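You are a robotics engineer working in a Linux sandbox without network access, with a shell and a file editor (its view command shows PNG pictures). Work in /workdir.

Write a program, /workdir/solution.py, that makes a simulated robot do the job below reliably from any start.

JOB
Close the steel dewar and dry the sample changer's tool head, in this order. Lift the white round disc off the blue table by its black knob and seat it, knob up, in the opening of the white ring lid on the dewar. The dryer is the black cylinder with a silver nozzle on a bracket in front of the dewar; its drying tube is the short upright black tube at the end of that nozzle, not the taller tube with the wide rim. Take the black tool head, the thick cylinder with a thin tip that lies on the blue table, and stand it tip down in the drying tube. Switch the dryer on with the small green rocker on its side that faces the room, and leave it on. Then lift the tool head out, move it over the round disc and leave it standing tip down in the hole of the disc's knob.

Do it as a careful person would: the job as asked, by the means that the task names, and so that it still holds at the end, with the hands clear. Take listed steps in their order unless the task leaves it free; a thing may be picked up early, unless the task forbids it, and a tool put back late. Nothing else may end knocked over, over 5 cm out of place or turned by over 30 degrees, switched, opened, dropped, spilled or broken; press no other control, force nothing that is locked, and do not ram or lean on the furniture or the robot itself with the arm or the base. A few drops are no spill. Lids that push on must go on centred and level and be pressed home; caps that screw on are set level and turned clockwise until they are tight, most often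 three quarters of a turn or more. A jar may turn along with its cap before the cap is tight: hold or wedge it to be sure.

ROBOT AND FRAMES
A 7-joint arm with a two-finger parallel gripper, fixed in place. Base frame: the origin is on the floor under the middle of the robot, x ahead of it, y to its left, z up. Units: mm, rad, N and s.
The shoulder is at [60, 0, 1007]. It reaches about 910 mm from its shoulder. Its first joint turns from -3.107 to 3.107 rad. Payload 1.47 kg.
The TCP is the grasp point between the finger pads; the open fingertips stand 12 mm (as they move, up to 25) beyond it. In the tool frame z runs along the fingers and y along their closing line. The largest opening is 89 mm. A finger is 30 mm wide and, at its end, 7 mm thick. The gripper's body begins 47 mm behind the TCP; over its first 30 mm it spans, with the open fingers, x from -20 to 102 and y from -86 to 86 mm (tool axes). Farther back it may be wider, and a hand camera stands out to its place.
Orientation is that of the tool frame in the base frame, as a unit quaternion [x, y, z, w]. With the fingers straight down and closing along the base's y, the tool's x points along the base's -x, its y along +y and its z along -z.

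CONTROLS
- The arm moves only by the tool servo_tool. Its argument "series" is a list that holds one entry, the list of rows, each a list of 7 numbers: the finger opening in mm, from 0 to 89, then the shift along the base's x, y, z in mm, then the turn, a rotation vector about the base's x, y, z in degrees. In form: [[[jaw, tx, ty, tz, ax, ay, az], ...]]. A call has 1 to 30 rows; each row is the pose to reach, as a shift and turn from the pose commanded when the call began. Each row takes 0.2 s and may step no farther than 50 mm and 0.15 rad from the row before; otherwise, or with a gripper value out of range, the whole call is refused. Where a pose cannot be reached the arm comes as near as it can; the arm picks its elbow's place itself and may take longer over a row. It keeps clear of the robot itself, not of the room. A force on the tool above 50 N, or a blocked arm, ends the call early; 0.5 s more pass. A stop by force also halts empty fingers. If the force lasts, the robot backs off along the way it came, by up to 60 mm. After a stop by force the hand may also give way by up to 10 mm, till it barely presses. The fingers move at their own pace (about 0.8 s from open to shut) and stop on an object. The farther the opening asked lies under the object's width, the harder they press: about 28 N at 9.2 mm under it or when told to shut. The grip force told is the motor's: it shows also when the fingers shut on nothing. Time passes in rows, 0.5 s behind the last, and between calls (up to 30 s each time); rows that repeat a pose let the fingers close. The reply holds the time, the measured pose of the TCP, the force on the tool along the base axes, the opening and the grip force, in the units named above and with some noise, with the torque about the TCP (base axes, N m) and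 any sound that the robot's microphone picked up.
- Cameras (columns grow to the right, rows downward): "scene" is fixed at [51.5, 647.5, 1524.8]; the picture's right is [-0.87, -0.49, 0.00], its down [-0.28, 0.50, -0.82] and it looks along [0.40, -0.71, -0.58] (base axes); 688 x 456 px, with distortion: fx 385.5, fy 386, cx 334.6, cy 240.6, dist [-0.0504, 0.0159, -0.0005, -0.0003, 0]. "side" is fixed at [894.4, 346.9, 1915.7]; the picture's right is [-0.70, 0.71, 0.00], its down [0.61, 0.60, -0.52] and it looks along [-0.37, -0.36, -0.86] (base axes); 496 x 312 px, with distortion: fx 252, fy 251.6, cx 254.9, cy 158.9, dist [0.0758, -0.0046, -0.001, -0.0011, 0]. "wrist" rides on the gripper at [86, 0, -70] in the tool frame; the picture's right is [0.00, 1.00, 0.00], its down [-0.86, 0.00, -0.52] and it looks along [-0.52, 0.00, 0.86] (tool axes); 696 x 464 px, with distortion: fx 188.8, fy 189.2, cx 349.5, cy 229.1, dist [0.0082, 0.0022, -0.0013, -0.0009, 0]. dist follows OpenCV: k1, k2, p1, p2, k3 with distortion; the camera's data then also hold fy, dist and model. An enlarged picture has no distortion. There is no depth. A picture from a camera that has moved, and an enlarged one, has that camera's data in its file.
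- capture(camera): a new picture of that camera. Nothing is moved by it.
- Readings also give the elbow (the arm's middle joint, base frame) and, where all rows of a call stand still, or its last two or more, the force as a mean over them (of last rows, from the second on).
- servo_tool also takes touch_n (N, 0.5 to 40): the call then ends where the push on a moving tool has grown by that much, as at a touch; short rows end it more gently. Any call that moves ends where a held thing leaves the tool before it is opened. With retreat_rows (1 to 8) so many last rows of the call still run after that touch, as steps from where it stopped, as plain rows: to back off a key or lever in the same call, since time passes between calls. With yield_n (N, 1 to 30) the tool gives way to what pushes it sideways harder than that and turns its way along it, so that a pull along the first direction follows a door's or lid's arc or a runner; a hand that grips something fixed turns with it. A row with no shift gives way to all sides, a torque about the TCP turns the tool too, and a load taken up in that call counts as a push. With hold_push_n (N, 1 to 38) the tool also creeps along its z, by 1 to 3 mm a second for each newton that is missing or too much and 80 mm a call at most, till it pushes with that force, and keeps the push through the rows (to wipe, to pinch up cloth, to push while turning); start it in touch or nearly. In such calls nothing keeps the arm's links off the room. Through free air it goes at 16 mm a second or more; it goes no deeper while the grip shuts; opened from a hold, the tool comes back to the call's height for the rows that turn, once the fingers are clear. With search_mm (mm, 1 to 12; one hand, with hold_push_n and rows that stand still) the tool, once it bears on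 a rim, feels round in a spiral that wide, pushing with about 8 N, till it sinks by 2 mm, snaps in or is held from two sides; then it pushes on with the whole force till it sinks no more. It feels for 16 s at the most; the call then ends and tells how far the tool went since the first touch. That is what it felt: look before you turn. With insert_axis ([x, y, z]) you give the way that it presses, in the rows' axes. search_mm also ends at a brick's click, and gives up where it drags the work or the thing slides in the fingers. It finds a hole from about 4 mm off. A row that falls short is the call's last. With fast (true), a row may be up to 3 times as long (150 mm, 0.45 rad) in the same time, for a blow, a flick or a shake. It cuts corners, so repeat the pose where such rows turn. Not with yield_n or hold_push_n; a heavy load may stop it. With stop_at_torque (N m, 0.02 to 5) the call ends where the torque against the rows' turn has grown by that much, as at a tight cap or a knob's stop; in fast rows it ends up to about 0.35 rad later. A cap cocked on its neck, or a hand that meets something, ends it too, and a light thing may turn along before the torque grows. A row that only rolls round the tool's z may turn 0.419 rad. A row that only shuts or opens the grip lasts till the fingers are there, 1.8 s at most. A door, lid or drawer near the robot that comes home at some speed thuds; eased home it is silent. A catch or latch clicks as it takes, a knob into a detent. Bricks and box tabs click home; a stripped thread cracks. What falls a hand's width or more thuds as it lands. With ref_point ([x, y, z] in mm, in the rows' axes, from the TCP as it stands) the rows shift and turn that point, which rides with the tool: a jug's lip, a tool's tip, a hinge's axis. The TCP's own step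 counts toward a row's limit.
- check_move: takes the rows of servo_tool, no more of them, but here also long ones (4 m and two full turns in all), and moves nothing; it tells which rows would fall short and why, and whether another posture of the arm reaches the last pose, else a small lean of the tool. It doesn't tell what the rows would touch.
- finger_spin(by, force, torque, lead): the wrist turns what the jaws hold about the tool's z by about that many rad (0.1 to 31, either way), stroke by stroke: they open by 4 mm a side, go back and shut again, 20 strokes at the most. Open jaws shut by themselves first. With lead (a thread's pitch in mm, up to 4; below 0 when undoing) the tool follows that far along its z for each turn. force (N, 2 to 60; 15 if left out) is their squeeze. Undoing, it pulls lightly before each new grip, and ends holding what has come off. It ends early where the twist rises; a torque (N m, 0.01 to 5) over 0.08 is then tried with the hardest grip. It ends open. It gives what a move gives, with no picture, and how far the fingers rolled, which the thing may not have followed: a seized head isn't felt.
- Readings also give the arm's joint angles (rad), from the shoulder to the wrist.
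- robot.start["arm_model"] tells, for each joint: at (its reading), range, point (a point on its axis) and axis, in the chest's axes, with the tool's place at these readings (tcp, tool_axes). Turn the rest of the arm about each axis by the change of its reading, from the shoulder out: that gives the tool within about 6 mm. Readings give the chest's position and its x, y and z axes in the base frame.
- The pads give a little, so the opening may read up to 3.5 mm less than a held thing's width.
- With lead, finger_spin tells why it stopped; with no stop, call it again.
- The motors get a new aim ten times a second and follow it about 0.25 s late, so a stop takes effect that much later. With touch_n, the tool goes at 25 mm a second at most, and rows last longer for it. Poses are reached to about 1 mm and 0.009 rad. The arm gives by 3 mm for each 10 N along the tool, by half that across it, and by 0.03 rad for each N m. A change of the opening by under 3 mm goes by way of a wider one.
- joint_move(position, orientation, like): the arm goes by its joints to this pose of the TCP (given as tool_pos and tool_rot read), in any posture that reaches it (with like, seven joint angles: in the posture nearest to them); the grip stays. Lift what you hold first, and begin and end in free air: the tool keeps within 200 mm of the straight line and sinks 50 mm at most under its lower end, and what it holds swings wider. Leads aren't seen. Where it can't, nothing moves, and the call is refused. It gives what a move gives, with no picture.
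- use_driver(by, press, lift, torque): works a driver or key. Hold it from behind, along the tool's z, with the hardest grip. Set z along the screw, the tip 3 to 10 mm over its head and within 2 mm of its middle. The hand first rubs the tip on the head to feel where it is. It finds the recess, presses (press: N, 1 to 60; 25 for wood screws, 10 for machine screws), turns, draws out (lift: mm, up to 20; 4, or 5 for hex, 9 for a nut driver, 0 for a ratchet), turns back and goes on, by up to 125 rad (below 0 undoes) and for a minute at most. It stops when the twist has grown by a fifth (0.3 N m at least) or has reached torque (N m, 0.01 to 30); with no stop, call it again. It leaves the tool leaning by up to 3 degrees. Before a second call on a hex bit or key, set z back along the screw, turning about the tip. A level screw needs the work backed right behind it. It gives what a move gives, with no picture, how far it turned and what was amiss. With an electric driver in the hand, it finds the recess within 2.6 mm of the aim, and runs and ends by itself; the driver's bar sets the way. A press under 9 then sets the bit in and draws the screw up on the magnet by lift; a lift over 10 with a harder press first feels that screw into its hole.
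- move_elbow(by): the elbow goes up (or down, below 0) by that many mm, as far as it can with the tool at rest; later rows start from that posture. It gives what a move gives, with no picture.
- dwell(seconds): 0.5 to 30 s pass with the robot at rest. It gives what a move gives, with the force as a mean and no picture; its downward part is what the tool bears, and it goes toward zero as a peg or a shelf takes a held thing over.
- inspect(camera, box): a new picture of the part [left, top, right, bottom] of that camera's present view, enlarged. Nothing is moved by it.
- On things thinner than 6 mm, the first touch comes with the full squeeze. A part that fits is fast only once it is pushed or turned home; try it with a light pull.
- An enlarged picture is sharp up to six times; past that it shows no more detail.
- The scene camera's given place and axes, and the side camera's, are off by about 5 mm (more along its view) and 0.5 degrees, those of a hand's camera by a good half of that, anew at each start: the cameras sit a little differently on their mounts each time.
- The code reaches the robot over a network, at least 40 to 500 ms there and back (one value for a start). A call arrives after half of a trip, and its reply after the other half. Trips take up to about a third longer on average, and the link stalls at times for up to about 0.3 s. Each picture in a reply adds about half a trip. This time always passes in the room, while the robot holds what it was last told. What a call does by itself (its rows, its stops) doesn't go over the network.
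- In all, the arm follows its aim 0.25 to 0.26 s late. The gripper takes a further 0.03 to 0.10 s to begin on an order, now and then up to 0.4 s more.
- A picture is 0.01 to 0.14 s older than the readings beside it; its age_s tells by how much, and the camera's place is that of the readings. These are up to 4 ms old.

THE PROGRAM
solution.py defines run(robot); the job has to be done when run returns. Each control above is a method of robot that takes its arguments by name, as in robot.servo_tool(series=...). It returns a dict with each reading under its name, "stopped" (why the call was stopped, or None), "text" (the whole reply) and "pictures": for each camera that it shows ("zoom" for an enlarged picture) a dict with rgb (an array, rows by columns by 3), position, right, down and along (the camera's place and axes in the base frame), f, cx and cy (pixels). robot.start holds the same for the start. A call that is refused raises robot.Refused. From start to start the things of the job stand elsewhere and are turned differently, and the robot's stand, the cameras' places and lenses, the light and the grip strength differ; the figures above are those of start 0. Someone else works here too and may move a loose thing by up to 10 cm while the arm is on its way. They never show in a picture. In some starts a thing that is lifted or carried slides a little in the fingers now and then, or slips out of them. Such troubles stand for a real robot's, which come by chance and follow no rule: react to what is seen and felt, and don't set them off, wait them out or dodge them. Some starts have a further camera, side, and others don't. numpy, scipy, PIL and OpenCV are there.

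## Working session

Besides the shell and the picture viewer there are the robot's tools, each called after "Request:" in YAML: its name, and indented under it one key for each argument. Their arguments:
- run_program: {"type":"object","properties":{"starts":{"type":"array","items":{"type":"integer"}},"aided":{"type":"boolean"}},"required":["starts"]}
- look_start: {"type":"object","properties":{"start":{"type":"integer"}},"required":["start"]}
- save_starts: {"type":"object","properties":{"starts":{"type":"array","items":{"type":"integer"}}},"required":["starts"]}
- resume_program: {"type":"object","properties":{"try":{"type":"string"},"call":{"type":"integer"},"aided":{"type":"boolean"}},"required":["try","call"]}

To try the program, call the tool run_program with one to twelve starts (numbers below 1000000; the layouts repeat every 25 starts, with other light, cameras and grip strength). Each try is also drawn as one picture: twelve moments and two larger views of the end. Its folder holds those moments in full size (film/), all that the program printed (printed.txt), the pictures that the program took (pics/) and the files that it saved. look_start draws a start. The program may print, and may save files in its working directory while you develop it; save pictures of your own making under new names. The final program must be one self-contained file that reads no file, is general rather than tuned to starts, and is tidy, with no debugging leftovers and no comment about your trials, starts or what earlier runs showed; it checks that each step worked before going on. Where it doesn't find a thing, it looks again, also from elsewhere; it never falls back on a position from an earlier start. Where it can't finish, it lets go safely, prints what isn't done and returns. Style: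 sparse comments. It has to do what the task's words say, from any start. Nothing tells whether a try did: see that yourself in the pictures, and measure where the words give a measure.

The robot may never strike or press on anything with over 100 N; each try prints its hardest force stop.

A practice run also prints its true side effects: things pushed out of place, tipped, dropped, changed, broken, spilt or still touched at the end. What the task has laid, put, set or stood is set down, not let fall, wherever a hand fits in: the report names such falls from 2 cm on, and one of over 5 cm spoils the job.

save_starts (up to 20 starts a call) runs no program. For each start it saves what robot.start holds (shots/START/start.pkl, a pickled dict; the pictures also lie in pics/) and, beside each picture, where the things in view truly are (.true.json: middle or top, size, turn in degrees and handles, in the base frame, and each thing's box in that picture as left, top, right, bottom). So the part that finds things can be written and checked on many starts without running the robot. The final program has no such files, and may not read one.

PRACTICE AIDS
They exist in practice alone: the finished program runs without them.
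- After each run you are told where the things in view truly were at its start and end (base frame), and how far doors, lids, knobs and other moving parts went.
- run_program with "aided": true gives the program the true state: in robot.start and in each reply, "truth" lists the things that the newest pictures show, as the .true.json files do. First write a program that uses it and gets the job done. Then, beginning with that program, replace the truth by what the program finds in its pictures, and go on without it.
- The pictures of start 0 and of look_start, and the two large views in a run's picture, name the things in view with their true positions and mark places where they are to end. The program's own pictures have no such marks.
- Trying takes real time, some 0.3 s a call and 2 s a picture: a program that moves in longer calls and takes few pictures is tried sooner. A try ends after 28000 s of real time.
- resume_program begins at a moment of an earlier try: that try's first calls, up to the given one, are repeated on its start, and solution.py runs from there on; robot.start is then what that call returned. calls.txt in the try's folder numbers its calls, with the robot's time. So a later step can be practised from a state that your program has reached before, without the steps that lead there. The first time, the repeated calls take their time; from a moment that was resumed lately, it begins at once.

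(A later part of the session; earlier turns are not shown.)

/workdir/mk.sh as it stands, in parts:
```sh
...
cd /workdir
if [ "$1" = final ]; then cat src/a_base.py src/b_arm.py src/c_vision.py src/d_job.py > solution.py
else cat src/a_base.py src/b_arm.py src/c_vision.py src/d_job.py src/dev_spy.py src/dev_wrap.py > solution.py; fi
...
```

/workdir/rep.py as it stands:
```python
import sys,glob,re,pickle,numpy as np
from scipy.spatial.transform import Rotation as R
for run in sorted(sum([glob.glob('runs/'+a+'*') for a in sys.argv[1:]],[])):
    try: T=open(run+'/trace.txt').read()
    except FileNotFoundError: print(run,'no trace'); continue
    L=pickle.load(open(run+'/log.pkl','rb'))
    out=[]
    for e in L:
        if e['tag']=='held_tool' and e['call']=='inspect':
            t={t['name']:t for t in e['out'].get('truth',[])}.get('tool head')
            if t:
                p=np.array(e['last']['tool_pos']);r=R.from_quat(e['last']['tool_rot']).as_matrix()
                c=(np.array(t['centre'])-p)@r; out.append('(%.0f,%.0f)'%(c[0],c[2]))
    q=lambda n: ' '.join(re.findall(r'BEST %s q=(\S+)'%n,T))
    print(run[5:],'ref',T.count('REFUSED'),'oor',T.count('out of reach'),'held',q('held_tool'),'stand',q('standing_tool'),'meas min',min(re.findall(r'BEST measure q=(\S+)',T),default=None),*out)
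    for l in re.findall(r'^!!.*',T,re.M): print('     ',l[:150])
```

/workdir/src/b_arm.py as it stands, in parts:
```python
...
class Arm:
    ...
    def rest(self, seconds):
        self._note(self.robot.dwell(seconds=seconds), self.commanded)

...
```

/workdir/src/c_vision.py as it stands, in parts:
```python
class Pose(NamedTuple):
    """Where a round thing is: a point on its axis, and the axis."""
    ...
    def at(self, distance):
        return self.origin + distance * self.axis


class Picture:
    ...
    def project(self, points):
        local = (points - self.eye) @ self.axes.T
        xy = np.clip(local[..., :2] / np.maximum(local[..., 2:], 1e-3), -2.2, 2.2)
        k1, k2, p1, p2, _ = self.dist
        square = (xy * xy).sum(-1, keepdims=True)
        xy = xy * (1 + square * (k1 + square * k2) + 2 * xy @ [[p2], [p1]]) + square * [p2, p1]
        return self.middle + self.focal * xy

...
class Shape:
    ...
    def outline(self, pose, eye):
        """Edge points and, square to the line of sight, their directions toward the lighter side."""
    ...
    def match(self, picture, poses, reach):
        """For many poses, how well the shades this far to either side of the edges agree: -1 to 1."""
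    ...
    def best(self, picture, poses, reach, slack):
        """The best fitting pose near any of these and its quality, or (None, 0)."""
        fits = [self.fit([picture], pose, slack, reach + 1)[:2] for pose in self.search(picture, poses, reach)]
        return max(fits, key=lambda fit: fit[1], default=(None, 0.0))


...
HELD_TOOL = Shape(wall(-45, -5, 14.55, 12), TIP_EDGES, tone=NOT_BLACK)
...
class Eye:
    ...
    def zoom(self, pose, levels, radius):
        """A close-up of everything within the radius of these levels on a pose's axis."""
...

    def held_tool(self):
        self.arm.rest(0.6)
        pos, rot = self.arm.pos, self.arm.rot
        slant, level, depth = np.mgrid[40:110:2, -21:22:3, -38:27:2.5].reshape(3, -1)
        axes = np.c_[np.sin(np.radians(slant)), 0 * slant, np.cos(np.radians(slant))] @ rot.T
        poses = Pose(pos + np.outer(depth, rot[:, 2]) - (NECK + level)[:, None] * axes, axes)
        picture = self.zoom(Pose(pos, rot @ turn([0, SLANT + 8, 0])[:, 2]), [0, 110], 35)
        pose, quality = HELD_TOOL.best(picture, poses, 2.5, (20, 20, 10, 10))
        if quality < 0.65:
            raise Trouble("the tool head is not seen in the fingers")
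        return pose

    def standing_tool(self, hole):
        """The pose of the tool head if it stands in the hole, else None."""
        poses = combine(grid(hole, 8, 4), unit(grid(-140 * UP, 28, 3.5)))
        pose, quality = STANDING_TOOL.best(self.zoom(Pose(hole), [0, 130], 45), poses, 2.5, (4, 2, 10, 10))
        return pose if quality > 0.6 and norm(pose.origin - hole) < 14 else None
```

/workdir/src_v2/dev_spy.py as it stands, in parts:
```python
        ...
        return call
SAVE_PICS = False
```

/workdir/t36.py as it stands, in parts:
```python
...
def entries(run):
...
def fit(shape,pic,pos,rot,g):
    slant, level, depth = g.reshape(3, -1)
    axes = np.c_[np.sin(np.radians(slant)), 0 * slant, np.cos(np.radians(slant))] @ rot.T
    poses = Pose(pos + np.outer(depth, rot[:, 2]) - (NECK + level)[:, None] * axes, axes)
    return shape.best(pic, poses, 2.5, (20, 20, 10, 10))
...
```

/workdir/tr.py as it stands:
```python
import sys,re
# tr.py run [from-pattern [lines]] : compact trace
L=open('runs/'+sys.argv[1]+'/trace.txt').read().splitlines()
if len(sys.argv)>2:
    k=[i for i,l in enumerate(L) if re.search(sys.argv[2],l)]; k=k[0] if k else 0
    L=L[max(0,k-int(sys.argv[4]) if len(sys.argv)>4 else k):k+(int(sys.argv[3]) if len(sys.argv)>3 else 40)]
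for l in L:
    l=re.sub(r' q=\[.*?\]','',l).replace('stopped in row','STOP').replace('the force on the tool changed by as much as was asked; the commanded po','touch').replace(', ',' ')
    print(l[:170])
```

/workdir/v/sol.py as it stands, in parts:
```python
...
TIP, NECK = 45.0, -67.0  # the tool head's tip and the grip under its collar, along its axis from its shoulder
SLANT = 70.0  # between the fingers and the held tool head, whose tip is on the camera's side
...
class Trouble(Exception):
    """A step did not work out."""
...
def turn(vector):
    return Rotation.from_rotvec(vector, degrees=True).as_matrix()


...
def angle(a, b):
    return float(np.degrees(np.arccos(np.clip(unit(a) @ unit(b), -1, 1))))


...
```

```bash
cd /workdir && cat > t37.py <<'EOF'
from t36 import *
E=list(entries('runs/045_start15'))
ims=[]
for pic,pos,rot,t in E[-3:]:
    c=(np.array(t['centre'])-pos)@rot
    ax=rot@np.array([np.sin(np.radians(91)),0,np.cos(np.radians(91))])
    p0=Pose(pos+rot@[c[0],0,c[2]+3.3]+47*ax,ax)
    print('match true',HELD_TOOL.match(pic,Pose(p0.origin[None],p0.axis[None]),2.5))
    p,q,_=HELD_TOOL.fit([pic],p0,(20,20,10,10),3.5)
    print(c,q,np.round((p.at(-47)-pos)@rot,1),angle(p.axis,rot[:,2]))
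    slant, level, depth = np.mgrid[40:110:2,-24:22:3,-38:27:2.5].reshape(3, -1)
    axes = np.c_[np.sin(np.radians(slant)), 0 * slant, np.cos(np.radians(slant))] @ rot.T
    poses = Pose(pos + np.outer(depth, rot[:, 2]) - (NECK + level)[:, None] * axes, axes)
    sc=HELD_TOOL.match(pic,poses,2.5); k=np.argsort(-sc)[:5]; print([(round(sc[i],2),slant[i],level[i],depth[i]) for i in k])
    im=pic.rgb.astype(np.uint8).copy()
    pts,_=HELD_TOOL.outline(p,pic.eye)
    for u in pic.project(pts): cv2.circle(im,(int(u[0]),int(u[1])),2,(255,0,0),-1)
    ims.append(im)
cv2.imwrite('v/m.png',np.hstack(ims)[...,::-1])
EOF
python3 t37.py
```

```text
match true [0.7222748]
[28.97467563 -1.39408171 -6.17533061] 0.95 [29.2  0.4 -1.3] 92.60209283230621
[(np.float32(0.82), np.float64(68.0), np.float64(-15.0), np.float64(-25.5)), (np.float32(0.82), np.float64(66.0), np.float64(-15.0), np.float64(-28.0)), (np.float32(0.81), np.float64(72.0), np.float64(-12.0), np.float64(-20.5)), (np.float32(0.81), np.float64(72.0), np.float64(-9.0), np.float64(-15.5)), (np.float32(0.81), np.float64(66.0), np.float64(-15.0), np.float64(-25.5))]
match true [0.6089124]
[ 28.70067576   0.73862147 -24.93222111] 0.9473684210526315 [ 28.6   0.3 -21.4] 91.83076501770981
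[(np.float32(0.76), np.float64(92.0), np.float64(-6.0), np.float64(-13.0)), (np.float32(0.76), np.float64(88.0), np.float64(-6.0), np.float64(-15.5)), (np.float32(0.76), np.float64(86.0), np.float64(-9.0), np.float64(-20.5)), (np.float32(0.75), np.float64(94.0), np.float64(-6.0), np.float64(-10.5)), (np.float32(0.74), np.float64(88.0), np.float64(-9.0), np.float64(-15.5))]
match true [0.43300357]
[ 40.0636565   -0.52279655 -36.66756212] 0.7417582417582418 [ 40.5   0.3 -32.6] 98.29058873387551
[(np.float32(0.75), np.float64(104.0), np.float64(21.0), np.float64(-13.0)), (np.float32(0.74), np.float64(106.0), np.float64(21.0), np.float64(-10.5)), (np.float32(0.73), np.float64(102.0), np.float64(21.0), np.float64(-13.0)), (np.float32(0.73), np.float64(108.0), np.float64(18.0), np.float64(-13.0)), (np.float32(0.73), np.float64(106.0), np.float64(18.0), np.float64(-13.0))]
```

View /workdir/v/m.png

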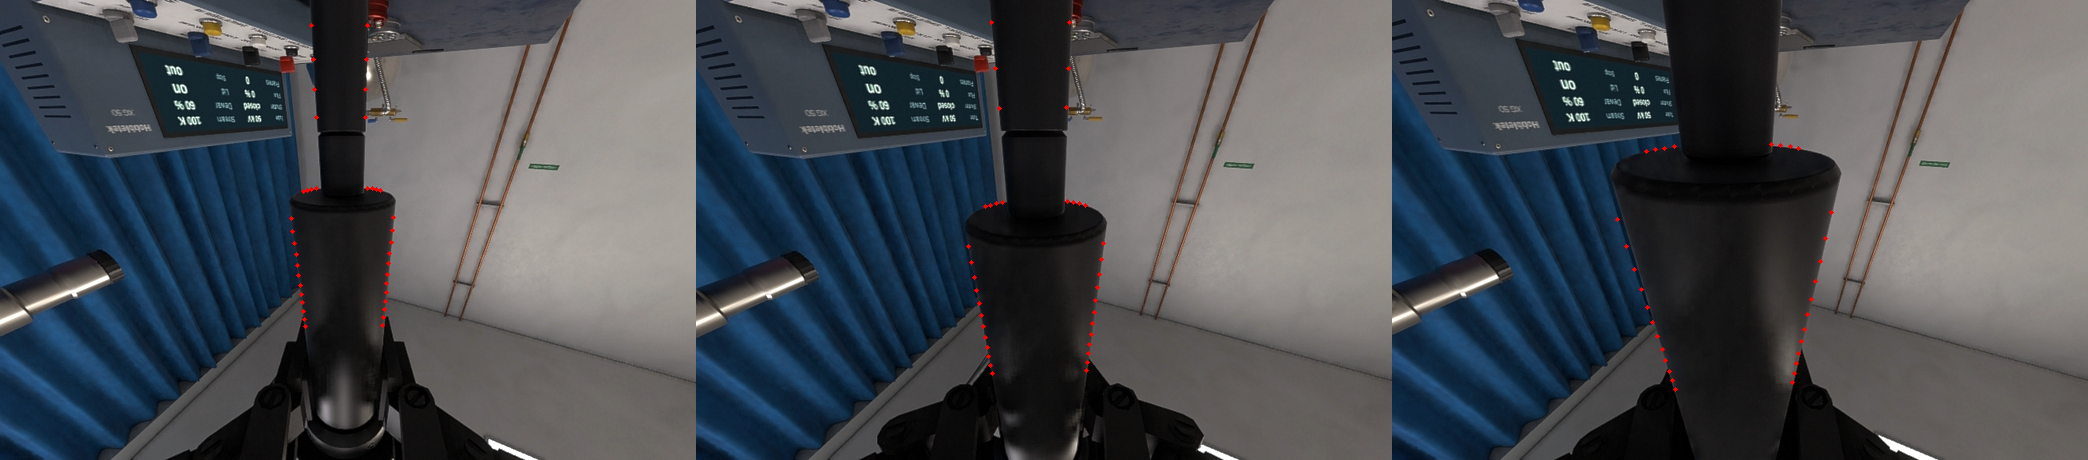

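```bash
cd /workdir && cat > t38.py <<'EOF'
from t36 import *
import time
runs=sorted(glob.glob('runs/04[3-9]*'))
for run in runs:
  try: E=list(entries(run))
  except Exception as e: print(run,e); continue
  for pic,pos,rot,t in E:
    if t is None: continue
    c=(np.array(t['centre'])-pos)@rot
    s=run[5:]+' (%.0f,%.0f)'%(c[0],c[2])
    for G in ([np.mgrid[40:104:2,-24:7:3,-38:27:2.5]],[np.mgrid[40:104:2,-24:10:3,-20:27:2.5],np.mgrid[84:104:2,-24:-5:2,-38:-15:2]],
              [np.mgrid[40:104:2,-24:10:3,d:d+22:2.5] for d in (-39,-17,5)]):
        t0=time.time()
        p,q=max((fit(HELD_TOOL,pic,pos,rot,g) for g in G),key=lambda f:f[1])
        s+='  | q %.2f'%q+(' %s sl %.0f %.1fs'%(np.round((p.at(-47)-pos)@rot),angle(p.axis,rot[:,2]),time.time()-t0) if p else '')
    print(s)
EOF
python3 t38.py
```

```text
045_start13 (18,11)  | q 0.98 [18. -0. 15.] sl 70 0.8s  | q 0.98 [18. -0. 15.] sl 70 0.9s  | q 0.98 [18. -0. 15.] sl 70 1.2s
045_start13 (19,10)  | q 0.94 [18. -0. 13.] sl 69 0.7s  | q 0.94 [18. -0. 13.] sl 69 0.8s  | q 0.94 [18. -0. 13.] sl 69 1.2s
045_start13 (41,-18)  | q 0.85 [ 42.   0. -15.] sl 97 0.8s  | q 0.88 [ 42.   0. -15.] sl 97 0.8s  | q 0.88 [ 42.   0. -15.] sl 98 1.0s
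045_start13 (41,-18)  | q 0.88 [ 42.  -0. -15.] sl 97 0.6s  | q 0.88 [ 42.  -0. -15.] sl 97 0.9s  | q 0.88 [ 42.  -0. -15.] sl 97 1.2s
045_start13 (40,-18)  | q 0.91 [ 42.  -0. -15.] sl 97 0.8s  | q 0.91 [ 42.  -0. -14.] sl 97 0.9s  | q 0.91 [ 42.  -0. -15.] sl 97 1.2s
045_start15 (18,31)  | q 0.50 [ 28.   1. -17.] sl 48 0.7s  | q 0.71 [-6. -1. 20.] sl 57 0.8s  | q 0.96 [16.  0. 36.] sl 68 1.2s
045_start15 (20,9)  | q 0.98 [19. -1. 13.] sl 70 0.8s  | q 0.98 [19. -1. 13.] sl 70 0.8s  | q 0.98 [19. -1. 13.] sl 70 1.0s
045_start15 (20,9)  | q 0.92 [18.  0. 12.] sl 71 0.7s  | q 0.92 [18.  0. 12.] sl 71 0.8s  | q 0.92 [18.  0. 12.] sl 71 1.0s
045_start15 (29,-6)  | q 0.95 [29.  0. -2.] sl 92 0.7s  | q 0.95 [29.  0. -2.] sl 91 0.7s  | q 0.95 [29.  0. -2.] sl 92 1.1s
045_start15 (29,-25)  | q 0.95 [ 29.   0. -21.] sl 92 0.8s  | q 0.95 [ 29.   0. -21.] sl 92 1.0s  | q 0.95 [ 29.   0. -22.] sl 92 1.1s
045_start15 (40,-37)  | q 0.63 [ 36.   1. -36.] sl 93 0.7s  | q 0.74 [ 40.   0. -33.] sl 98 0.9s  | q 0.74 [ 40.   0. -33.] sl 99 1.1s
```

```bash
cd /workdir && python3 - <<'EOF'
s=open('src/c_vision.py').read()
a=s.index("    def held_tool(self):"); b=s.index("    def standing_tool(self, hole):")
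s=s[:a]+'''    def held_tool(self):
        """The pose of the tool head in the hand, sought at every depth from the crook to the fingertips."""
        self.arm.rest(0.6)
        pos, rot, fits = self.arm.pos, self.arm.rot, []
        picture = self.zoom(Pose(pos, rot @ turn([0, SLANT + 8, 0])[:, 2]), [0, 110], 35)
        for deepest in (-40, -22, -4, 14):
            slant, level, depth = np.mgrid[40:108:2, -24:10:3, deepest:deepest + 18:2.5].reshape(3, -1)
            axes = np.c_[np.sin(np.radians(slant)), 0 * slant, np.cos(np.radians(slant))] @ rot.T
            poses = Pose(pos + np.outer(depth, rot[:, 2]) - (NECK + level)[:, None] * axes, axes)
            fits.append(HELD_TOOL.best(picture, poses, 2.5, (20, 20, 10, 10)))
        pose, quality = max(fits, key=lambda fit: fit[1])
        if quality < 0.65:
            raise Trouble("the tool head is not seen in the fingers")
        return pose

'''+s[b:]
open('src/c_vision.py','w').write(s)
s=open('t38.py').read()
s=s.replace("for G in ([np.mgrid[40:104:2,-24:7:3,-38:27:2.5]],[np.mgrid[40:104:2,-24:10:3,-20:27:2.5],np.mgrid[84:104:2,-24:-5:2,-38:-15:2]],\n              [np.mgrid[40:104:2,-24:10:3,d:d+22:2.5] for d in (-39,-17,5)]):","for G in ([np.mgrid[40:108:2,-24:10:3,d:d+18:2.5] for d in (-40,-22,-4,14)],):")
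open('t38.py','w').write(s)
s=open('rep.py').read()
s=s.replace("'held',q('held_tool'),","'held',' '.join('%.2f'%max(map(float,q('held_tool').split()[i:i+4])) for i in range(0,len(q('held_tool').split()),4)),")
open('rep.py','w').write(s)
EOF
python3 t38.py; sed -i 's/^SAVE_PICS = False/SAVE_PICS = True/' src/dev_spy.py; sh mk.sh dev
```

```text
045_start13 (18,11)  | q 0.98 [18. -0. 15.] sl 70 1.2s
045_start13 (19,10)  | q 0.94 [18. -0. 13.] sl 69 1.4s
045_start13 (41,-18)  | q 0.88 [ 42.   0. -15.] sl 97 1.3s
045_start13 (41,-18)  | q 0.88 [ 42.  -0. -15.] sl 96 1.4s
045_start13 (40,-18)  | q 0.91 [ 42.  -0. -15.] sl 97 1.2s
045_start15 (18,31)  | q 0.96 [16.  0. 36.] sl 67 1.3s
045_start15 (20,9)  | q 0.98 [19. -1. 13.] sl 70 1.7s
045_start15 (20,9)  | q 0.92 [18.  0. 12.] sl 71 1.5s
045_start15 (29,-6)  | q 0.97 [29.  0. -2.] sl 92 1.6s
045_start15 (29,-25)  | q 0.95 [ 29.   0. -22.] sl 92 1.6s
045_start15 (40,-37)  | q 0.66 [ 35.  -3. -26.] sl 108 1.6s
947 solution.py
```

Request:
run_program:
  starts: [3,8,19,15,4,18,0,10]
  aided: true

```text
start 3: the program ran to its end; ended at 290 s after 128 calls; force stops 0; side effects: none; picture: runs/046_start3/film.png
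truly, at the start (base frame, mm): round disc middle [284.0, 557.0, 815.0], turned -121.0 degrees; ring lid seat top [493.0, 326.0, 1008.0], turned -45.0 degrees; tool head middle [21.0, 760.0, 825.0], turned -45.0 degrees; drying tube top [593.0, -119.0, 882.0], turned -45.0 degrees; dryer switch middle [456.0, -36.0, 863.0], turned to 12.0 degrees (shut 12.0, open -12.0); disc port top [284.0, 557.0, 786.0], turned -121.0 degrees; ring lid middle [493.0, 326.0, 1005.0], turned -45.0 degrees
truly, at the end (base frame, mm): round disc middle [495.0, 328.0, 1023.0], turned -114.0 degrees; ring lid seat top [495.0, 327.0, 1008.0], turned -45.0 degrees; tool head middle [494.0, 325.0, 1086.0], turned 68.0 degrees; drying tube top [593.0, -119.0, 882.0], turned -45.0 degrees; dryer switch middle [456.0, -36.0, 863.0], turned to -12.0 degrees (shut 12.0, open -12.0); disc port top [495.0, 328.0, 994.0], turned -114.0 degrees; ring lid middle [495.0, 327.0, 1005.0], turned -45.0 degrees; yellow cable tag middle [374.0, 448.0, 825.0], turned to 0.0 degrees (shut -70.0, open 70.0)
truly, parts that move: dryer switch turns from 12 (shut) to -12 (open) degrees: 12 at the start, -12 to 12 on the way, -12 at the end; yellow cable tag turns from -70 (shut) to 70 (open) degrees: 0 at the start, 0 to 0 on the way, 0 at the end; right mirror knob turns from -150 (shut) to 150 (open) degrees: 40 at the start, 40 to 40 on the way, 40 at the end; left mirror knob turns from -150 (shut) to 150 (open) degrees: 0 at the start, 0 to 0 on the way, 0 at the end; cream cable tag turns from -70 (shut) to 70 (open) degrees: -0 at the start, -0 to -0 on the way, -0 at the end; goniometer turntable turns from -16 (shut) to 16 (open) degrees: 0 at the start, 0 to 0 on the way, 0 at the end; red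 stop button slides from 0 (shut) to 5 (open) mm: 0 at the start, 0 to 0 on the way, 0 at the end; scan button slides from 0 (shut) to 3 (open) mm: -0 at the start, -0 to -0 on the way, -0 at the end
The dewar is closed, the dryer is on and the tool head stands in the disc's knob.

start 8: the program ran to its end; ended at 403 s after 405 calls; force stops 0; side effects: none; picture: runs/046_start8/film.png
truly, at the start (base frame, mm): round disc middle [478.0, 50.0, 815.0], turned 24.0 degrees; ring lid seat top [479.0, -318.0, 1008.0], turned -90.0 degrees; tool head middle [452.0, 322.0, 825.0], turned -90.0 degrees; drying tube top [235.0, -704.0, 882.0], turned -90.0 degrees; disc port top [478.0, 50.0, 786.0], turned 24.0 degrees
truly, at the end (base frame, mm): round disc middle [473.0, 110.0, 815.0], turned -18.0 degrees; ring lid seat top [479.0, -318.0, 1008.0], turned -90.0 degrees; tool head middle [452.0, 322.0, 825.0], turned -90.0 degrees; drying tube top [235.0, -704.0, 882.0], turned -90.0 degrees; dryer switch middle [197.0, -548.0, 863.0], turned to 12.0 degrees (shut 12.0, open -12.0); disc port top [473.0, 110.0, 845.0], turned -18.0 degrees; ring lid middle [479.0, -318.0, 1005.0], turned -90.0 degrees
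truly, parts that move: dryer switch turns from 12 (shut) to -12 (open) degrees: 12 at the start, 12 to 12 on the way, 12 at the end; right mirror knob turns from -150 (shut) to 150 (open) degrees: 40 at the start, 40 to 40 on the way, 40 at the end; left mirror knob turns from -150 (shut) to 150 (open) degrees: 0 at the start, 0 to 0 on the way, 0 at the end; cream cable tag turns from -70 (shut) to 70 (open) degrees: -0 at the start, -0 to -0 on the way, -0 at the end; yellow cable tag turns from -70 (shut) to 70 (open) degrees: 0 at the start, 0 to 0 on the way, 0 at the end; goniometer turntable turns from -16 (shut) to 16 (open) degrees: 0 at the start, 0 to 0 on the way, 0 at the end
seat disc: a move was stopped: stopped in row 11: the held thing left the tool; the commanded pose is now the measured one
seat disc: the disc is not to be found
seat disc: the disc is not to be found
seat disc: the disc is not to be found
seat disc: the disc is not to be found
seat disc: the disc is not to be found
Not done: seat disc, find tube, stand tool in tube, switch on, stand tool in knob, clear hand

start 19: the program ran to its end; ended at 280 s after 140 calls; force stops 0; side effects: none; picture: runs/046_start19/film.png
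truly, at the start (base frame, mm): round disc middle [451.0, 119.0, 815.0], turned 174.0 degrees; ring lid seat top [429.0, -268.0, 1008.0], turned -90.0 degrees; tool head middle [402.0, 372.0, 825.0], turned -90.0 degrees; drying tube top [185.0, -654.0, 882.0], turned -90.0 degrees; dryer switch middle [147.0, -498.0, 863.0], turned to 12.0 degrees (shut 12.0, open -12.0); disc port top [451.0, 119.0, 786.0], turned 174.0 degrees; ring lid middle [429.0, -268.0, 1005.0], turned -90.0 degrees; green sample puck middle [495.0, -228.0, 862.0], turned -90.0 degrees; blue sample puck middle [465.0, -334.0, 862.0], turned -90.0 degrees; yellow cable tag middle [431.0, -98.0, 825.0], turned to 0.0 degrees (shut -70.0, open 70.0); small spot lamp middle [648.0, -66.0, 943.0], turned -90.0 degrees
truly, at the end (base frame, mm): round disc middle [432.0, -269.0, 1023.0], turned 169.0 degrees; ring lid seat top [431.0, -268.0, 1008.0], turned -90.0 degrees; tool head middle [429.0, -269.0, 1086.0], turned -6.0 degrees; drying tube top [185.0, -654.0, 882.0], turned -90.0 degrees; disc port top [432.0, -269.0, 994.0], turned 169.0 degrees; ring lid middle [431.0, -268.0, 1005.0], turned -90.0 degrees; blue sample puck middle [465.0, -334.0, 862.0], turned -90.0 degrees; yellow cable tag middle [431.0, -98.0, 825.0], turned to 0.0 degrees (shut -70.0, open 70.0); small spot lamp middle [648.0, -66.0, 943.0], turned -90.0 degrees
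truly, parts that move: dryer switch turns from 12 (shut) to -12 (open) degrees: 12 at the start, -12 to 12 on the way, -12 at the end; yellow cable tag turns from -70 (shut) to 70 (open) degrees: 0 at the start, 0 to 0 on the way, 0 at the end; right mirror knob turns from -150 (shut) to 150 (open) degrees: 40 at the start, 40 to 40 on the way, 40 at the end; left mirror knob turns from -150 (shut) to 150 (open) degrees: 0 at the start, 0 to 0 on the way, 0 at the end; cream cable tag turns from -70 (shut) to 70 (open) degrees: -0 at the start, -0 to -0 on the way, -0 at the end; goniometer turntable turns from -16 (shut) to 16 (open) degrees: 0 at the start, 0 to 0 on the way, 0 at the end; red stop button slides from 0 (shut) to 5 (open) mm: 0 at the start, 0 to 0 on the way, 0 at the end; scan button slides from 0 (shut) to 3 (open) mm: -0 at the start, -0 to -0 on the way, -0 at the end
seat disc: a move was stopped: stopped in row 14: the held thing left the tool; the commanded pose is now the measured one
The dewar is closed, the dryer is on and the tool head stands in the disc's knob.

start 15: the program ran to its end; ended at 495 s after 212 calls; force stops 0; side effects: tool head on the floor; picture: runs/046_start15/film.png
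truly, at the start (base frame, mm): round disc middle [219.0, 515.0, 815.0], turned -140.0 degrees; ring lid seat top [493.0, 255.0, 1008.0], turned -45.0 degrees; tool head middle [21.0, 689.0, 825.0], turned -45.0 degrees; drying tube top [593.0, -190.0, 882.0], turned -45.0 degrees; dryer switch middle [456.0, -106.0, 863.0], turned to 12.0 degrees (shut 12.0, open -12.0); disc port top [219.0, 515.0, 786.0], turned -140.0 degrees; ring lid middle [493.0, 255.0, 1005.0], turned -45.0 degrees
truly, at the end (base frame, mm): round disc middle [490.0, 256.0, 1023.0], turned -139.0 degrees; ring lid seat top [491.0, 256.0, 1008.0], turned -43.0 degrees; tool head middle [-234.0, -598.0, 19.0], turned -162.0 degrees; drying tube top [593.0, -190.0, 882.0], turned -45.0 degrees; dryer switch middle [456.0, -106.0, 863.0], turned to 12.0 degrees (shut 12.0, open -12.0); disc port top [490.0, 256.0, 994.0], turned -139.0 degrees
truly, parts that move: dryer switch turns from 12 (shut) to -12 (open) degrees: 12 at the start, 12 to 12 on the way, 12 at the end; cream cable tag turns from -70 (shut) to 70 (open) degrees: -0 at the start, -0 to -0 on the way, -0 at the end; yellow cable tag turns from -70 (shut) to 70 (open) degrees: 0 at the start, 0 to 0 on the way, 0 at the end; right mirror knob turns from -150 (shut) to 150 (open) degrees: 40 at the start, 40 to 40 on the way, 40 at the end; left mirror knob turns from -150 (shut) to 150 (open) degrees: 0 at the start, 0 to 0 on the way, 0 at the end; goniometer turntable turns from -16 (shut) to 16 (open) degrees: 0 at the start, 0 to 0 on the way, 0 at the end; red stop button slides from 0 (shut) to 5 (open) mm: 0 at the start, 0 to 0 on the way, 0 at the end; scan button slides from 0 (shut) to 3 (open) mm: -0 at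 the start, -0 to -0 on the way, -0 at the end
stand tool in tube: the tool head slid toward the fingertips
stand tool in tube: a move was stopped: the held thing left the tool; the commanded pose is now the measured one
stand tool in tube: the tool head is not seen in the fingers
stand tool in tube: the tool head is not seen in the fingers
stand tool in tube: the tool head does not stand in the hole
stand tool in tube: the tool head is not to be found
Not done: stand tool in tube, switch on, stand tool in knob, clear hand

start 4: the program ran to its end; ended at 380 s after 390 calls; force stops 0; side effects: none; picture: runs/046_start4/film.png
truly, at the start (base frame, mm): round disc middle [242.0, 647.0, 815.0], turned -149.0 degrees; ring lid seat top [528.0, 362.0, 1008.0], turned -45.0 degrees; tool head middle [56.0, 795.0, 825.0], turned -45.0 degrees; drying tube top [628.0, -84.0, 882.0], turned -45.0 degrees; disc port top [242.0, 647.0, 786.0], turned -149.0 degrees; ring lid middle [528.0, 362.0, 1005.0], turned -45.0 degrees
truly, at the end (base frame, mm): round disc middle [417.0, 580.0, 895.0], turned -133.0 degrees; ring lid seat top [528.0, 362.0, 1008.0], turned -45.0 degrees; tool head middle [56.0, 795.0, 825.0], turned -45.0 degrees; drying tube top [628.0, -84.0, 882.0], turned -45.0 degrees; disc port top [433.0, 555.0, 889.0], turned -133.0 degrees
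truly, parts that move: dryer switch turns from 12 (shut) to -12 (open) degrees: 12 at the start, 12 to 12 on the way, 12 at the end; left mirror knob turns from -150 (shut) to 150 (open) degrees: 0 at the start, 0 to 0 on the way, 0 at the end; right mirror knob turns from -150 (shut) to 150 (open) degrees: 40 at the start, 40 to 40 on the way, 40 at the end; cream cable tag turns from -70 (shut) to 70 (open) degrees: -0 at the start, -0 to -0 on the way, -0 at the end; yellow cable tag turns from -70 (shut) to 70 (open) degrees: 0 at the start, 0 to 0 on the way, 0 at the end; red stop button slides from 0 (shut) to 5 (open) mm: 0 at the start, 0 to 0 on the way, 0 at the end
seat disc: a move was stopped: stopped in row 10: the held thing left the tool; the commanded pose is now the measured one
seat disc: the disc is not to be found
seat disc: the disc is not to be found
seat disc: the disc is not to be found
seat disc: the disc is not to be found
seat disc: the disc is not to be found
Not done: seat disc, find tube, stand tool in tube, switch on, stand tool in knob, clear hand

start 18: the program ran to its end; ended at 285 s after 121 calls; force stops 0; side effects: none; picture: runs/046_start18/film.png
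truly, at the start (base frame, mm): round disc middle [225.0, 636.0, 815.0], turned -118.0 degrees; ring lid seat top [528.0, 362.0, 1008.0], turned -45.0 degrees; tool head middle [56.0, 795.0, 825.0], turned -45.0 degrees; drying tube top [628.0, -84.0, 882.0], turned -45.0 degrees; disc port top [225.0, 636.0, 786.0], turned -118.0 degrees; ring lid middle [528.0, 362.0, 1005.0], turned -45.0 degrees
truly, at the end (base frame, mm): round disc middle [525.0, 363.0, 1023.0], turned -119.0 degrees; ring lid seat top [526.0, 363.0, 1008.0], turned -44.0 degrees; tool head middle [525.0, 359.0, 1086.0], turned 70.0 degrees; drying tube top [628.0, -84.0, 882.0], turned -45.0 degrees; disc port top [525.0, 363.0, 994.0], turned -119.0 degrees; ring lid middle [526.0, 363.0, 1005.0], turned -44.0 degrees
truly, parts that move: dryer switch turns from 12 (shut) to -12 (open) degrees: 12 at the start, -12 to 12 on the way, -12 at the end; right mirror knob turns from -150 (shut) to 150 (open) degrees: 40 at the start, 40 to 40 on the way, 40 at the end; left mirror knob turns from -150 (shut) to 150 (open) degrees: 0 at the start, 0 to 0 on the way, 0 at the end; cream cable tag turns from -70 (shut) to 70 (open) degrees: -0 at the start, -0 to -0 on the way, -0 at the end; yellow cable tag turns from -70 (shut) to 70 (open) degrees: 0 at the start, 0 to 0 on the way, 0 at the end; goniometer turntable turns from -16 (shut) to 16 (open) degrees: 0 at the start, 0 to 0 on the way, 0 at the end; red stop button slides from 0 (shut) to 5 (open) mm: 0 at the start, 0 to 0 on the way, 0 at the end; scan button slides from 0 (shut) to 3 (open) mm: -0 at the start, -0 to -0 on the way, -0 at the end
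The dewar is closed, the dryer is on and the tool head stands in the disc's knob.

start 0: the program ran to its end; ended at 258 s after 120 calls; force stops 0; side effects: none; picture: runs/046_start0/film.png
truly, at the start (base frame, mm): round disc middle [680.0, 203.0, 815.0], turned 91.0 degrees; ring lid seat top [679.0, -218.0, 1008.0], turned -90.0 degrees; tool head middle [652.0, 422.0, 825.0], turned -90.0 degrees; drying tube top [435.0, -604.0, 882.0], turned -90.0 degrees; disc port top [680.0, 203.0, 786.0], turned 91.0 degrees
truly, at the end (base frame, mm): round disc middle [678.0, -219.0, 1023.0], turned 91.0 degrees; ring lid seat top [678.0, -218.0, 1008.0], turned -90.0 degrees; tool head middle [674.0, -221.0, 1086.0], turned 12.0 degrees; drying tube top [435.0, -604.0, 882.0], turned -90.0 degrees; disc port top [678.0, -219.0, 994.0], turned 91.0 degrees; ring lid middle [678.0, -218.0, 1005.0], turned -90.0 degrees; blue sample puck middle [715.0, -284.0, 862.0], turned -90.0 degrees; cream cable tag middle [668.0, -54.0, 834.0], turned to -0.0 degrees (shut -70.0, open 70.0); yellow cable tag middle [681.0, -48.0, 825.0], turned to 0.0 degrees (shut -70.0, open 70.0)
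truly, parts that move: cream cable tag turns from -70 (shut) to 70 (open) degrees: -0 at the start, -0 to -0 on the way, -0 at the end; yellow cable tag turns from -70 (shut) to 70 (open) degrees: 0 at the start, 0 to 0 on the way, 0 at the end; dryer switch turns from 12 (shut) to -12 (open) degrees: 12 at the start, -12 to 12 on the way, -12 at the end; left mirror knob turns from -150 (shut) to 150 (open) degrees: 0 at the start, 0 to 0 on the way, 0 at the end; right mirror knob turns from -150 (shut) to 150 (open) degrees: 40 at the start, 40 to 40 on the way, 40 at the end; goniometer turntable turns from -16 (shut) to 16 (open) degrees: 0 at the start, 0 to 0 on the way, 0 at the end; red stop button slides from 0 (shut) to 5 (open) mm: 0 at the start, 0 to 0 on the way, 0 at the end; scan button slides from 0 (shut) to 3 (open) mm: -0 at the start, -0 to -0 on the way, -0 at the end
The dewar is closed, the dryer is on and the tool head stands in the disc's knob.

start 10: the program ran to its end; ended at 281 s after 136 calls; force stops 0; side effects: none; picture: runs/046_start10/film.png
truly, at the start (base frame, mm): round disc middle [679.0, 184.0, 815.0], turned 111.0 degrees; ring lid seat top [679.0, -168.0, 1008.0], turned -90.0 degrees; tool head middle [652.0, 472.0, 825.0], turned -90.0 degrees; drying tube top [435.0, -553.0, 882.0], turned -90.0 degrees; dryer switch middle [397.0, -397.0, 863.0], turned to 12.0 degrees (shut 12.0, open -12.0); disc port top [679.0, 184.0, 786.0], turned 111.0 degrees
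truly, at the end (base frame, mm): round disc middle [678.0, -168.0, 1023.0], turned 111.0 degrees; ring lid seat top [679.0, -168.0, 1008.0], turned -90.0 degrees; tool head middle [675.0, -169.0, 1086.0], turned 16.0 degrees; drying tube top [435.0, -553.0, 882.0], turned -90.0 degrees; dryer switch middle [397.0, -397.0, 863.0], turned to -12.0 degrees (shut 12.0, open -12.0); disc port top [678.0, -168.0, 994.0], turned 111.0 degrees; ring lid middle [679.0, -168.0, 1005.0], turned -90.0 degrees; blue sample puck middle [715.0, -234.0, 862.0], turned -90.0 degrees
truly, parts that move: dryer switch turns from 12 (shut) to -12 (open) degrees: 12 at the start, -12 to 12 on the way, -12 at the end; cream cable tag turns from -70 (shut) to 70 (open) degrees: -0 at the start, -0 to -0 on the way, -0 at the end; yellow cable tag turns from -70 (shut) to 70 (open) degrees: 0 at the start, 0 to 0 on the way, 0 at the end; right mirror knob turns from -150 (shut) to 150 (open) degrees: 40 at the start, 40 to 40 on the way, 40 at the end; left mirror knob turns from -150 (shut) to 150 (open) degrees: 0 at the start, 0 to 0 on the way, 0 at the end; goniometer turntable turns from -16 (shut) to 16 (open) degrees: 0 at the start, 0 to 0 on the way, 0 at the end; red stop button slides from 0 (shut) to 5 (open) mm: 0 at the start, 0 to 0 on the way, 0 at the end; scan button slides from 0 (shut) to 3 (open) mm: -0 at the start, -0 to -0 on the way, -0 at the end
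seat disc: a move was stopped: stopped in row 15: the held thing left the tool; the commanded pose is now the measured one
The dewar is closed, the dryer is on and the tool head stands in the disc's knob.
```

```bash
cd /workdir && python3 rep.py 046; for s in 8 4 19 10; do echo == $s; python3 tr.py 046_start$s '>> carry_disc' 12 6; done
```

```text
046_start0 ref 0 oor 0 held 0.98 0.96 0.96 0.90 0.88 stand 0.88 0.86 0.80 meas min 0.70 (19,11) (20,11) (20,10) (19,4) (19,4)
046_start10 ref 0 oor 1 held 0.98 0.94 0.98 0.85 0.87 stand 0.86 0.86 0.80 meas min 0.58 (18,9) (18,10) (21,11) (20,4) (21,4)
      !! seat_disc after call 28: a move was stopped: stopped in row 15: the held thing left the tool; the commanded pose is now the measured one
046_start15 ref 0 oor 0 held 0.96 0.98 0.98 0.66 0.69 0.63 0.74 0.62 0.66 0.69 stand 0.28 0.36 meas min 0.00 (12,27) (20,9) (19,12) (31,-30) (32,-30) (32,-30) (31,-29) (31,-29) (31,-29) (32,-29)
      !! stand_tool after call 62: the tool head slid toward the fingertips
      !! stand_tool after call 84: a move was stopped: the held thing left the tool; the commanded pose is now the measured one
      !! stand_tool after call 120: the tool head is not seen in the fingers
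      !! stand_tool after call 130: the tool head is not seen in the fingers
      !! stand_tool after call 147: the tool head does not stand in the hole
      !! stand_tool after call 207: the tool head is not to be found
046_start18 ref 0 oor 0 held 0.98 0.92 0.94 0.92 0.96 stand 0.86 0.88 0.69 meas min 0.70 (19,12) (19,12) (18,12) (20,5) (20,5)
046_start19 ref 0 oor 0 held 0.98 0.98 0.87 0.90 0.83 stand 0.89 0.89 0.83 meas min 0.55 (19,11) (25,8) (26,8) (20,4) (21,4)
      !! seat_disc after call 29: a move was stopped: stopped in row 14: the held thing left the tool; the commanded pose is now the measured one
046_start3 ref 0 oor 0 held 0.96 0.97 0.93 0.92 0.92 0.90 0.90 stand 0.84 0.83 0.75 meas min 0.69 (20,9) (32,-21) (32,-22) (32,-22) (31,-22) (21,4) (21,4)
046_start4 ref 0 oor 0 held  stand  meas min 0.00
      !! seat_disc after call 29: a move was stopped: stopped in row 10: the held thing left the tool; the commanded pose is now the measured one
      !! seat_disc after call 98: the disc is not to be found
      !! seat_disc after call 169: the disc is not to be found
      !! seat_disc after call 242: the disc is not to be found
      !! seat_disc after call 313: the disc is not to be found
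      !! seat_disc after call 385: the disc is not to be found
046_start8 ref 0 oor 0 held  stand  meas min 0.00
      !! seat_disc after call 30: a move was stopped: stopped in row 11: the held thing left the tool; the commanded pose is now the measured one
      !! seat_disc after call 104: the disc is not to be found
      !! seat_disc after call 178: the disc is not to be found
      !! seat_disc after call 252: the disc is not to be found
      !! seat_disc after call 326: the disc is not to be found
      !! seat_disc after call 400: the disc is not to be found
== 8
#24 inspect measure-disc | round disc [478.0 50.0 815.0] t0 y24.0 | tool head [452.0 322.0 825.0] t83 y-90.0
      BEST measure q=0.74 [477.6 50.1 800.1] tilt 0.7 az 106
#25 servo t=44 p=[477.9 50.2 823.3] F=[-0.2 0.6 3.0] o=80.6  
#26 servo t=45 p=[478.6 50.3 826.6] F=[-2.4 -0.7 8.0] o=70.2  
#27 servo t=47 p=[478.6 49.7 847.3] F=[-0.6 -0.8 -2.8] o=70.2  
#28 dwell t=49 p=[478.5 49.7 847.0] F=[0.1 0.6 -2.3] o=70.2  
>> carry_disc
#29 servo t=52 p=[476.8 40.4 1079.1] F=[0.2 0.4 -4.0] o=70.2  
#30 servo t=55 p=[476.6 -178.6 1081.4] F=[-1.2 -2.2 -0.6] o=6.3 STOP 11: the held thing left the tool; the commanded pose is now the measured on ['heard: thud']
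!! seat_disc after call 30: a move was stopped: STOP 11: the held thing left the tool; the commanded pose is now the measured one
>> recover
#31 dwell t=57 p=[478.0 -175.0 1082.2] F=[-0.4 0.4 0.4] o=0.0  
#32 servo t=58 p=[478.0 -175.0 1082.2] F=[-0.5 -0.5 -0.3] o=88.6  
#33 servo t=60 p=[479.1 -171.1 1132.0] F=[-0.4 -0.1 -0.2] o=88.6  
>> seat_disc
>> take_disc
>> locate-disc
#34 joint t=65 p=[401.6 -260.9 1213.5] F=[-0.2 0.7 -0.7] o=88.6  
== 4
#23 inspect measure-disc | round disc [242.0 647.0 815.0] t0 y-149.0 | tool head [56.0 795.0 825.0] t83 y-45.0
      BEST measure q=0.72 [242.5 647.1 800.0] tilt 0.7 az 145
#24 servo t=48 p=[243.0 648.1 823.5] F=[-0.6 0.2 3.1] o=80.5  
#25 servo t=50 p=[243.0 648.3 826.5] F=[-0.1 -0.4 8.5] o=70.7  
#26 servo t=52 p=[242.6 647.7 846.9] F=[0.3 -0.6 -2.7] o=70.7  
#27 dwell t=53 p=[242.6 647.7 846.5] F=[0.3 0.9 -2.8] o=70.7  
>> carry_disc
#28 servo t=57 p=[274.6 616.4 1082.0] F=[0.4 0.1 -2.1] o=70.7  
#29 servo t=60 p=[421.4 469.3 1084.2] F=[1.5 -2.0 -1.1] o=12.5 STOP 10: the held thing left the tool; the commanded pose is now the measured on 
!! seat_disc after call 29: a move was stopped: STOP 10: the held thing left the tool; the commanded pose is now the measured one
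>> recover
#30 dwell t=62 p=[418.6 471.5 1084.2] F=[-0.2 0.1 0.0] o=0.0  
#31 servo t=64 p=[418.6 471.5 1084.2] F=[-0.3 -0.3 0.5] o=88.2  
#32 servo t=66 p=[414.7 472.4 1132.9] F=[0.1 -0.1 -1.0] o=88.2  
>> seat_disc
>> take_disc
>> locate-disc
#33 joint t=69 p=[453.3 302.5 1214.1] F=[-0.4 -0.6 0.8] o=88.2  
== 19
#23 inspect measure-disc | round disc [451.0 119.0 815.0] t0 y174.0 | tool head [402.0 372.0 825.0] t83 y-90.0
      BEST measure q=0.71 [451.1 120.0 800.3] tilt 0.7 az 88
#24 servo t=46 p=[452.4 119.5 823.3] F=[-0.2 -1.6 3.5] o=80.4  
#25 servo t=47 p=[452.9 120.5 826.3] F=[-4.2 0.0 10.1] o=70.8  
#26 servo t=49 p=[452.5 121.3 846.5] F=[-0.5 -1.0 -2.5] o=70.8  
#27 dwell t=50 p=[452.2 121.1 846.1] F=[-0.1 0.6 -3.3] o=70.8  
>> carry_disc
#28 servo t=54 p=[449.1 92.4 1079.2] F=[0.2 0.3 -3.3] o=70.8  
#29 servo t=57 p=[431.4 -210.2 1081.0] F=[-1.0 -2.9 -1.2] o=0.0 STOP 14: the held thing left the tool; the commanded pose is now the measured on 
!! seat_disc after call 29: a move was stopped: STOP 14: the held thing left the tool; the commanded pose is now the measured one
>> recover
#30 dwell t=59 p=[432.5 -207.3 1081.5] F=[-0.6 -0.3 -0.8] o=0.0  
#31 servo t=61 p=[432.5 -207.3 1081.5] F=[-0.2 0.0 0.7] o=88.7  
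#32 servo t=62 p=[432.8 -204.1 1132.6] F=[0.8 -0.2 0.2] o=88.7  
>> seat_disc
>> take_disc
>> locate-disc
#33 joint t=66 p=[351.4 -211.1 1214.4] F=[-0.7 -0.3 -0.4] o=88.7  
== 10
#22 inspect measure-disc | round disc [679.0 184.0 815.0] t0 y111.0 | tool head [652.0 472.0 825.0] t83 y-90.0
      BEST measure q=0.75 [679.5 184.7 800.1] tilt 0.7 az 88
#23 servo t=47 p=[679.3 185.0 823.5] F=[0.6 -0.2 1.6] o=80.0  
#24 servo t=49 p=[680.3 185.3 826.5] F=[1.8 0.2 6.2] o=70.5  
#25 servo t=51 p=[680.0 185.5 846.5] F=[-0.2 -0.8 -2.2] o=70.5  
#26 dwell t=52 p=[680.1 185.5 846.3] F=[0.4 0.1 -3.3] o=70.5  
>> carry_disc
#27 servo t=57 p=[681.7 191.4 1081.6] F=[-0.1 -0.3 -2.5] o=70.5  
#28 servo t=61 p=[678.4 -119.1 1081.1] F=[-0.2 -1.3 -0.8] o=0.0 STOP 15: the held thing left the tool; the commanded pose is now the measured on 
!! seat_disc after call 28: a move was stopped: STOP 15: the held thing left the tool; the commanded pose is now the measured one
>> recover
#29 dwell t=63 p=[678.4 -116.8 1082.2] F=[0.6 -0.4 0.0] o=0.0  
#30 servo t=65 p=[678.4 -116.8 1082.2] F=[0.1 -0.2 0.4] o=88.8  
#31 servo t=67 p=[674.9 -113.7 1124.6] F=[0.7 -0.7 0.7] o=88.8  ['out of reach approached as far as the arm can: row 6 (row 6: the arm is stretched; short by 9.0 mm and 0
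>> seat_disc
>> take_disc
>> locate-disc
#32 joint t=70 p=[587.7 -141.9 1214.3] F=[-0.6 0.9 0.1] o=88.8  
```

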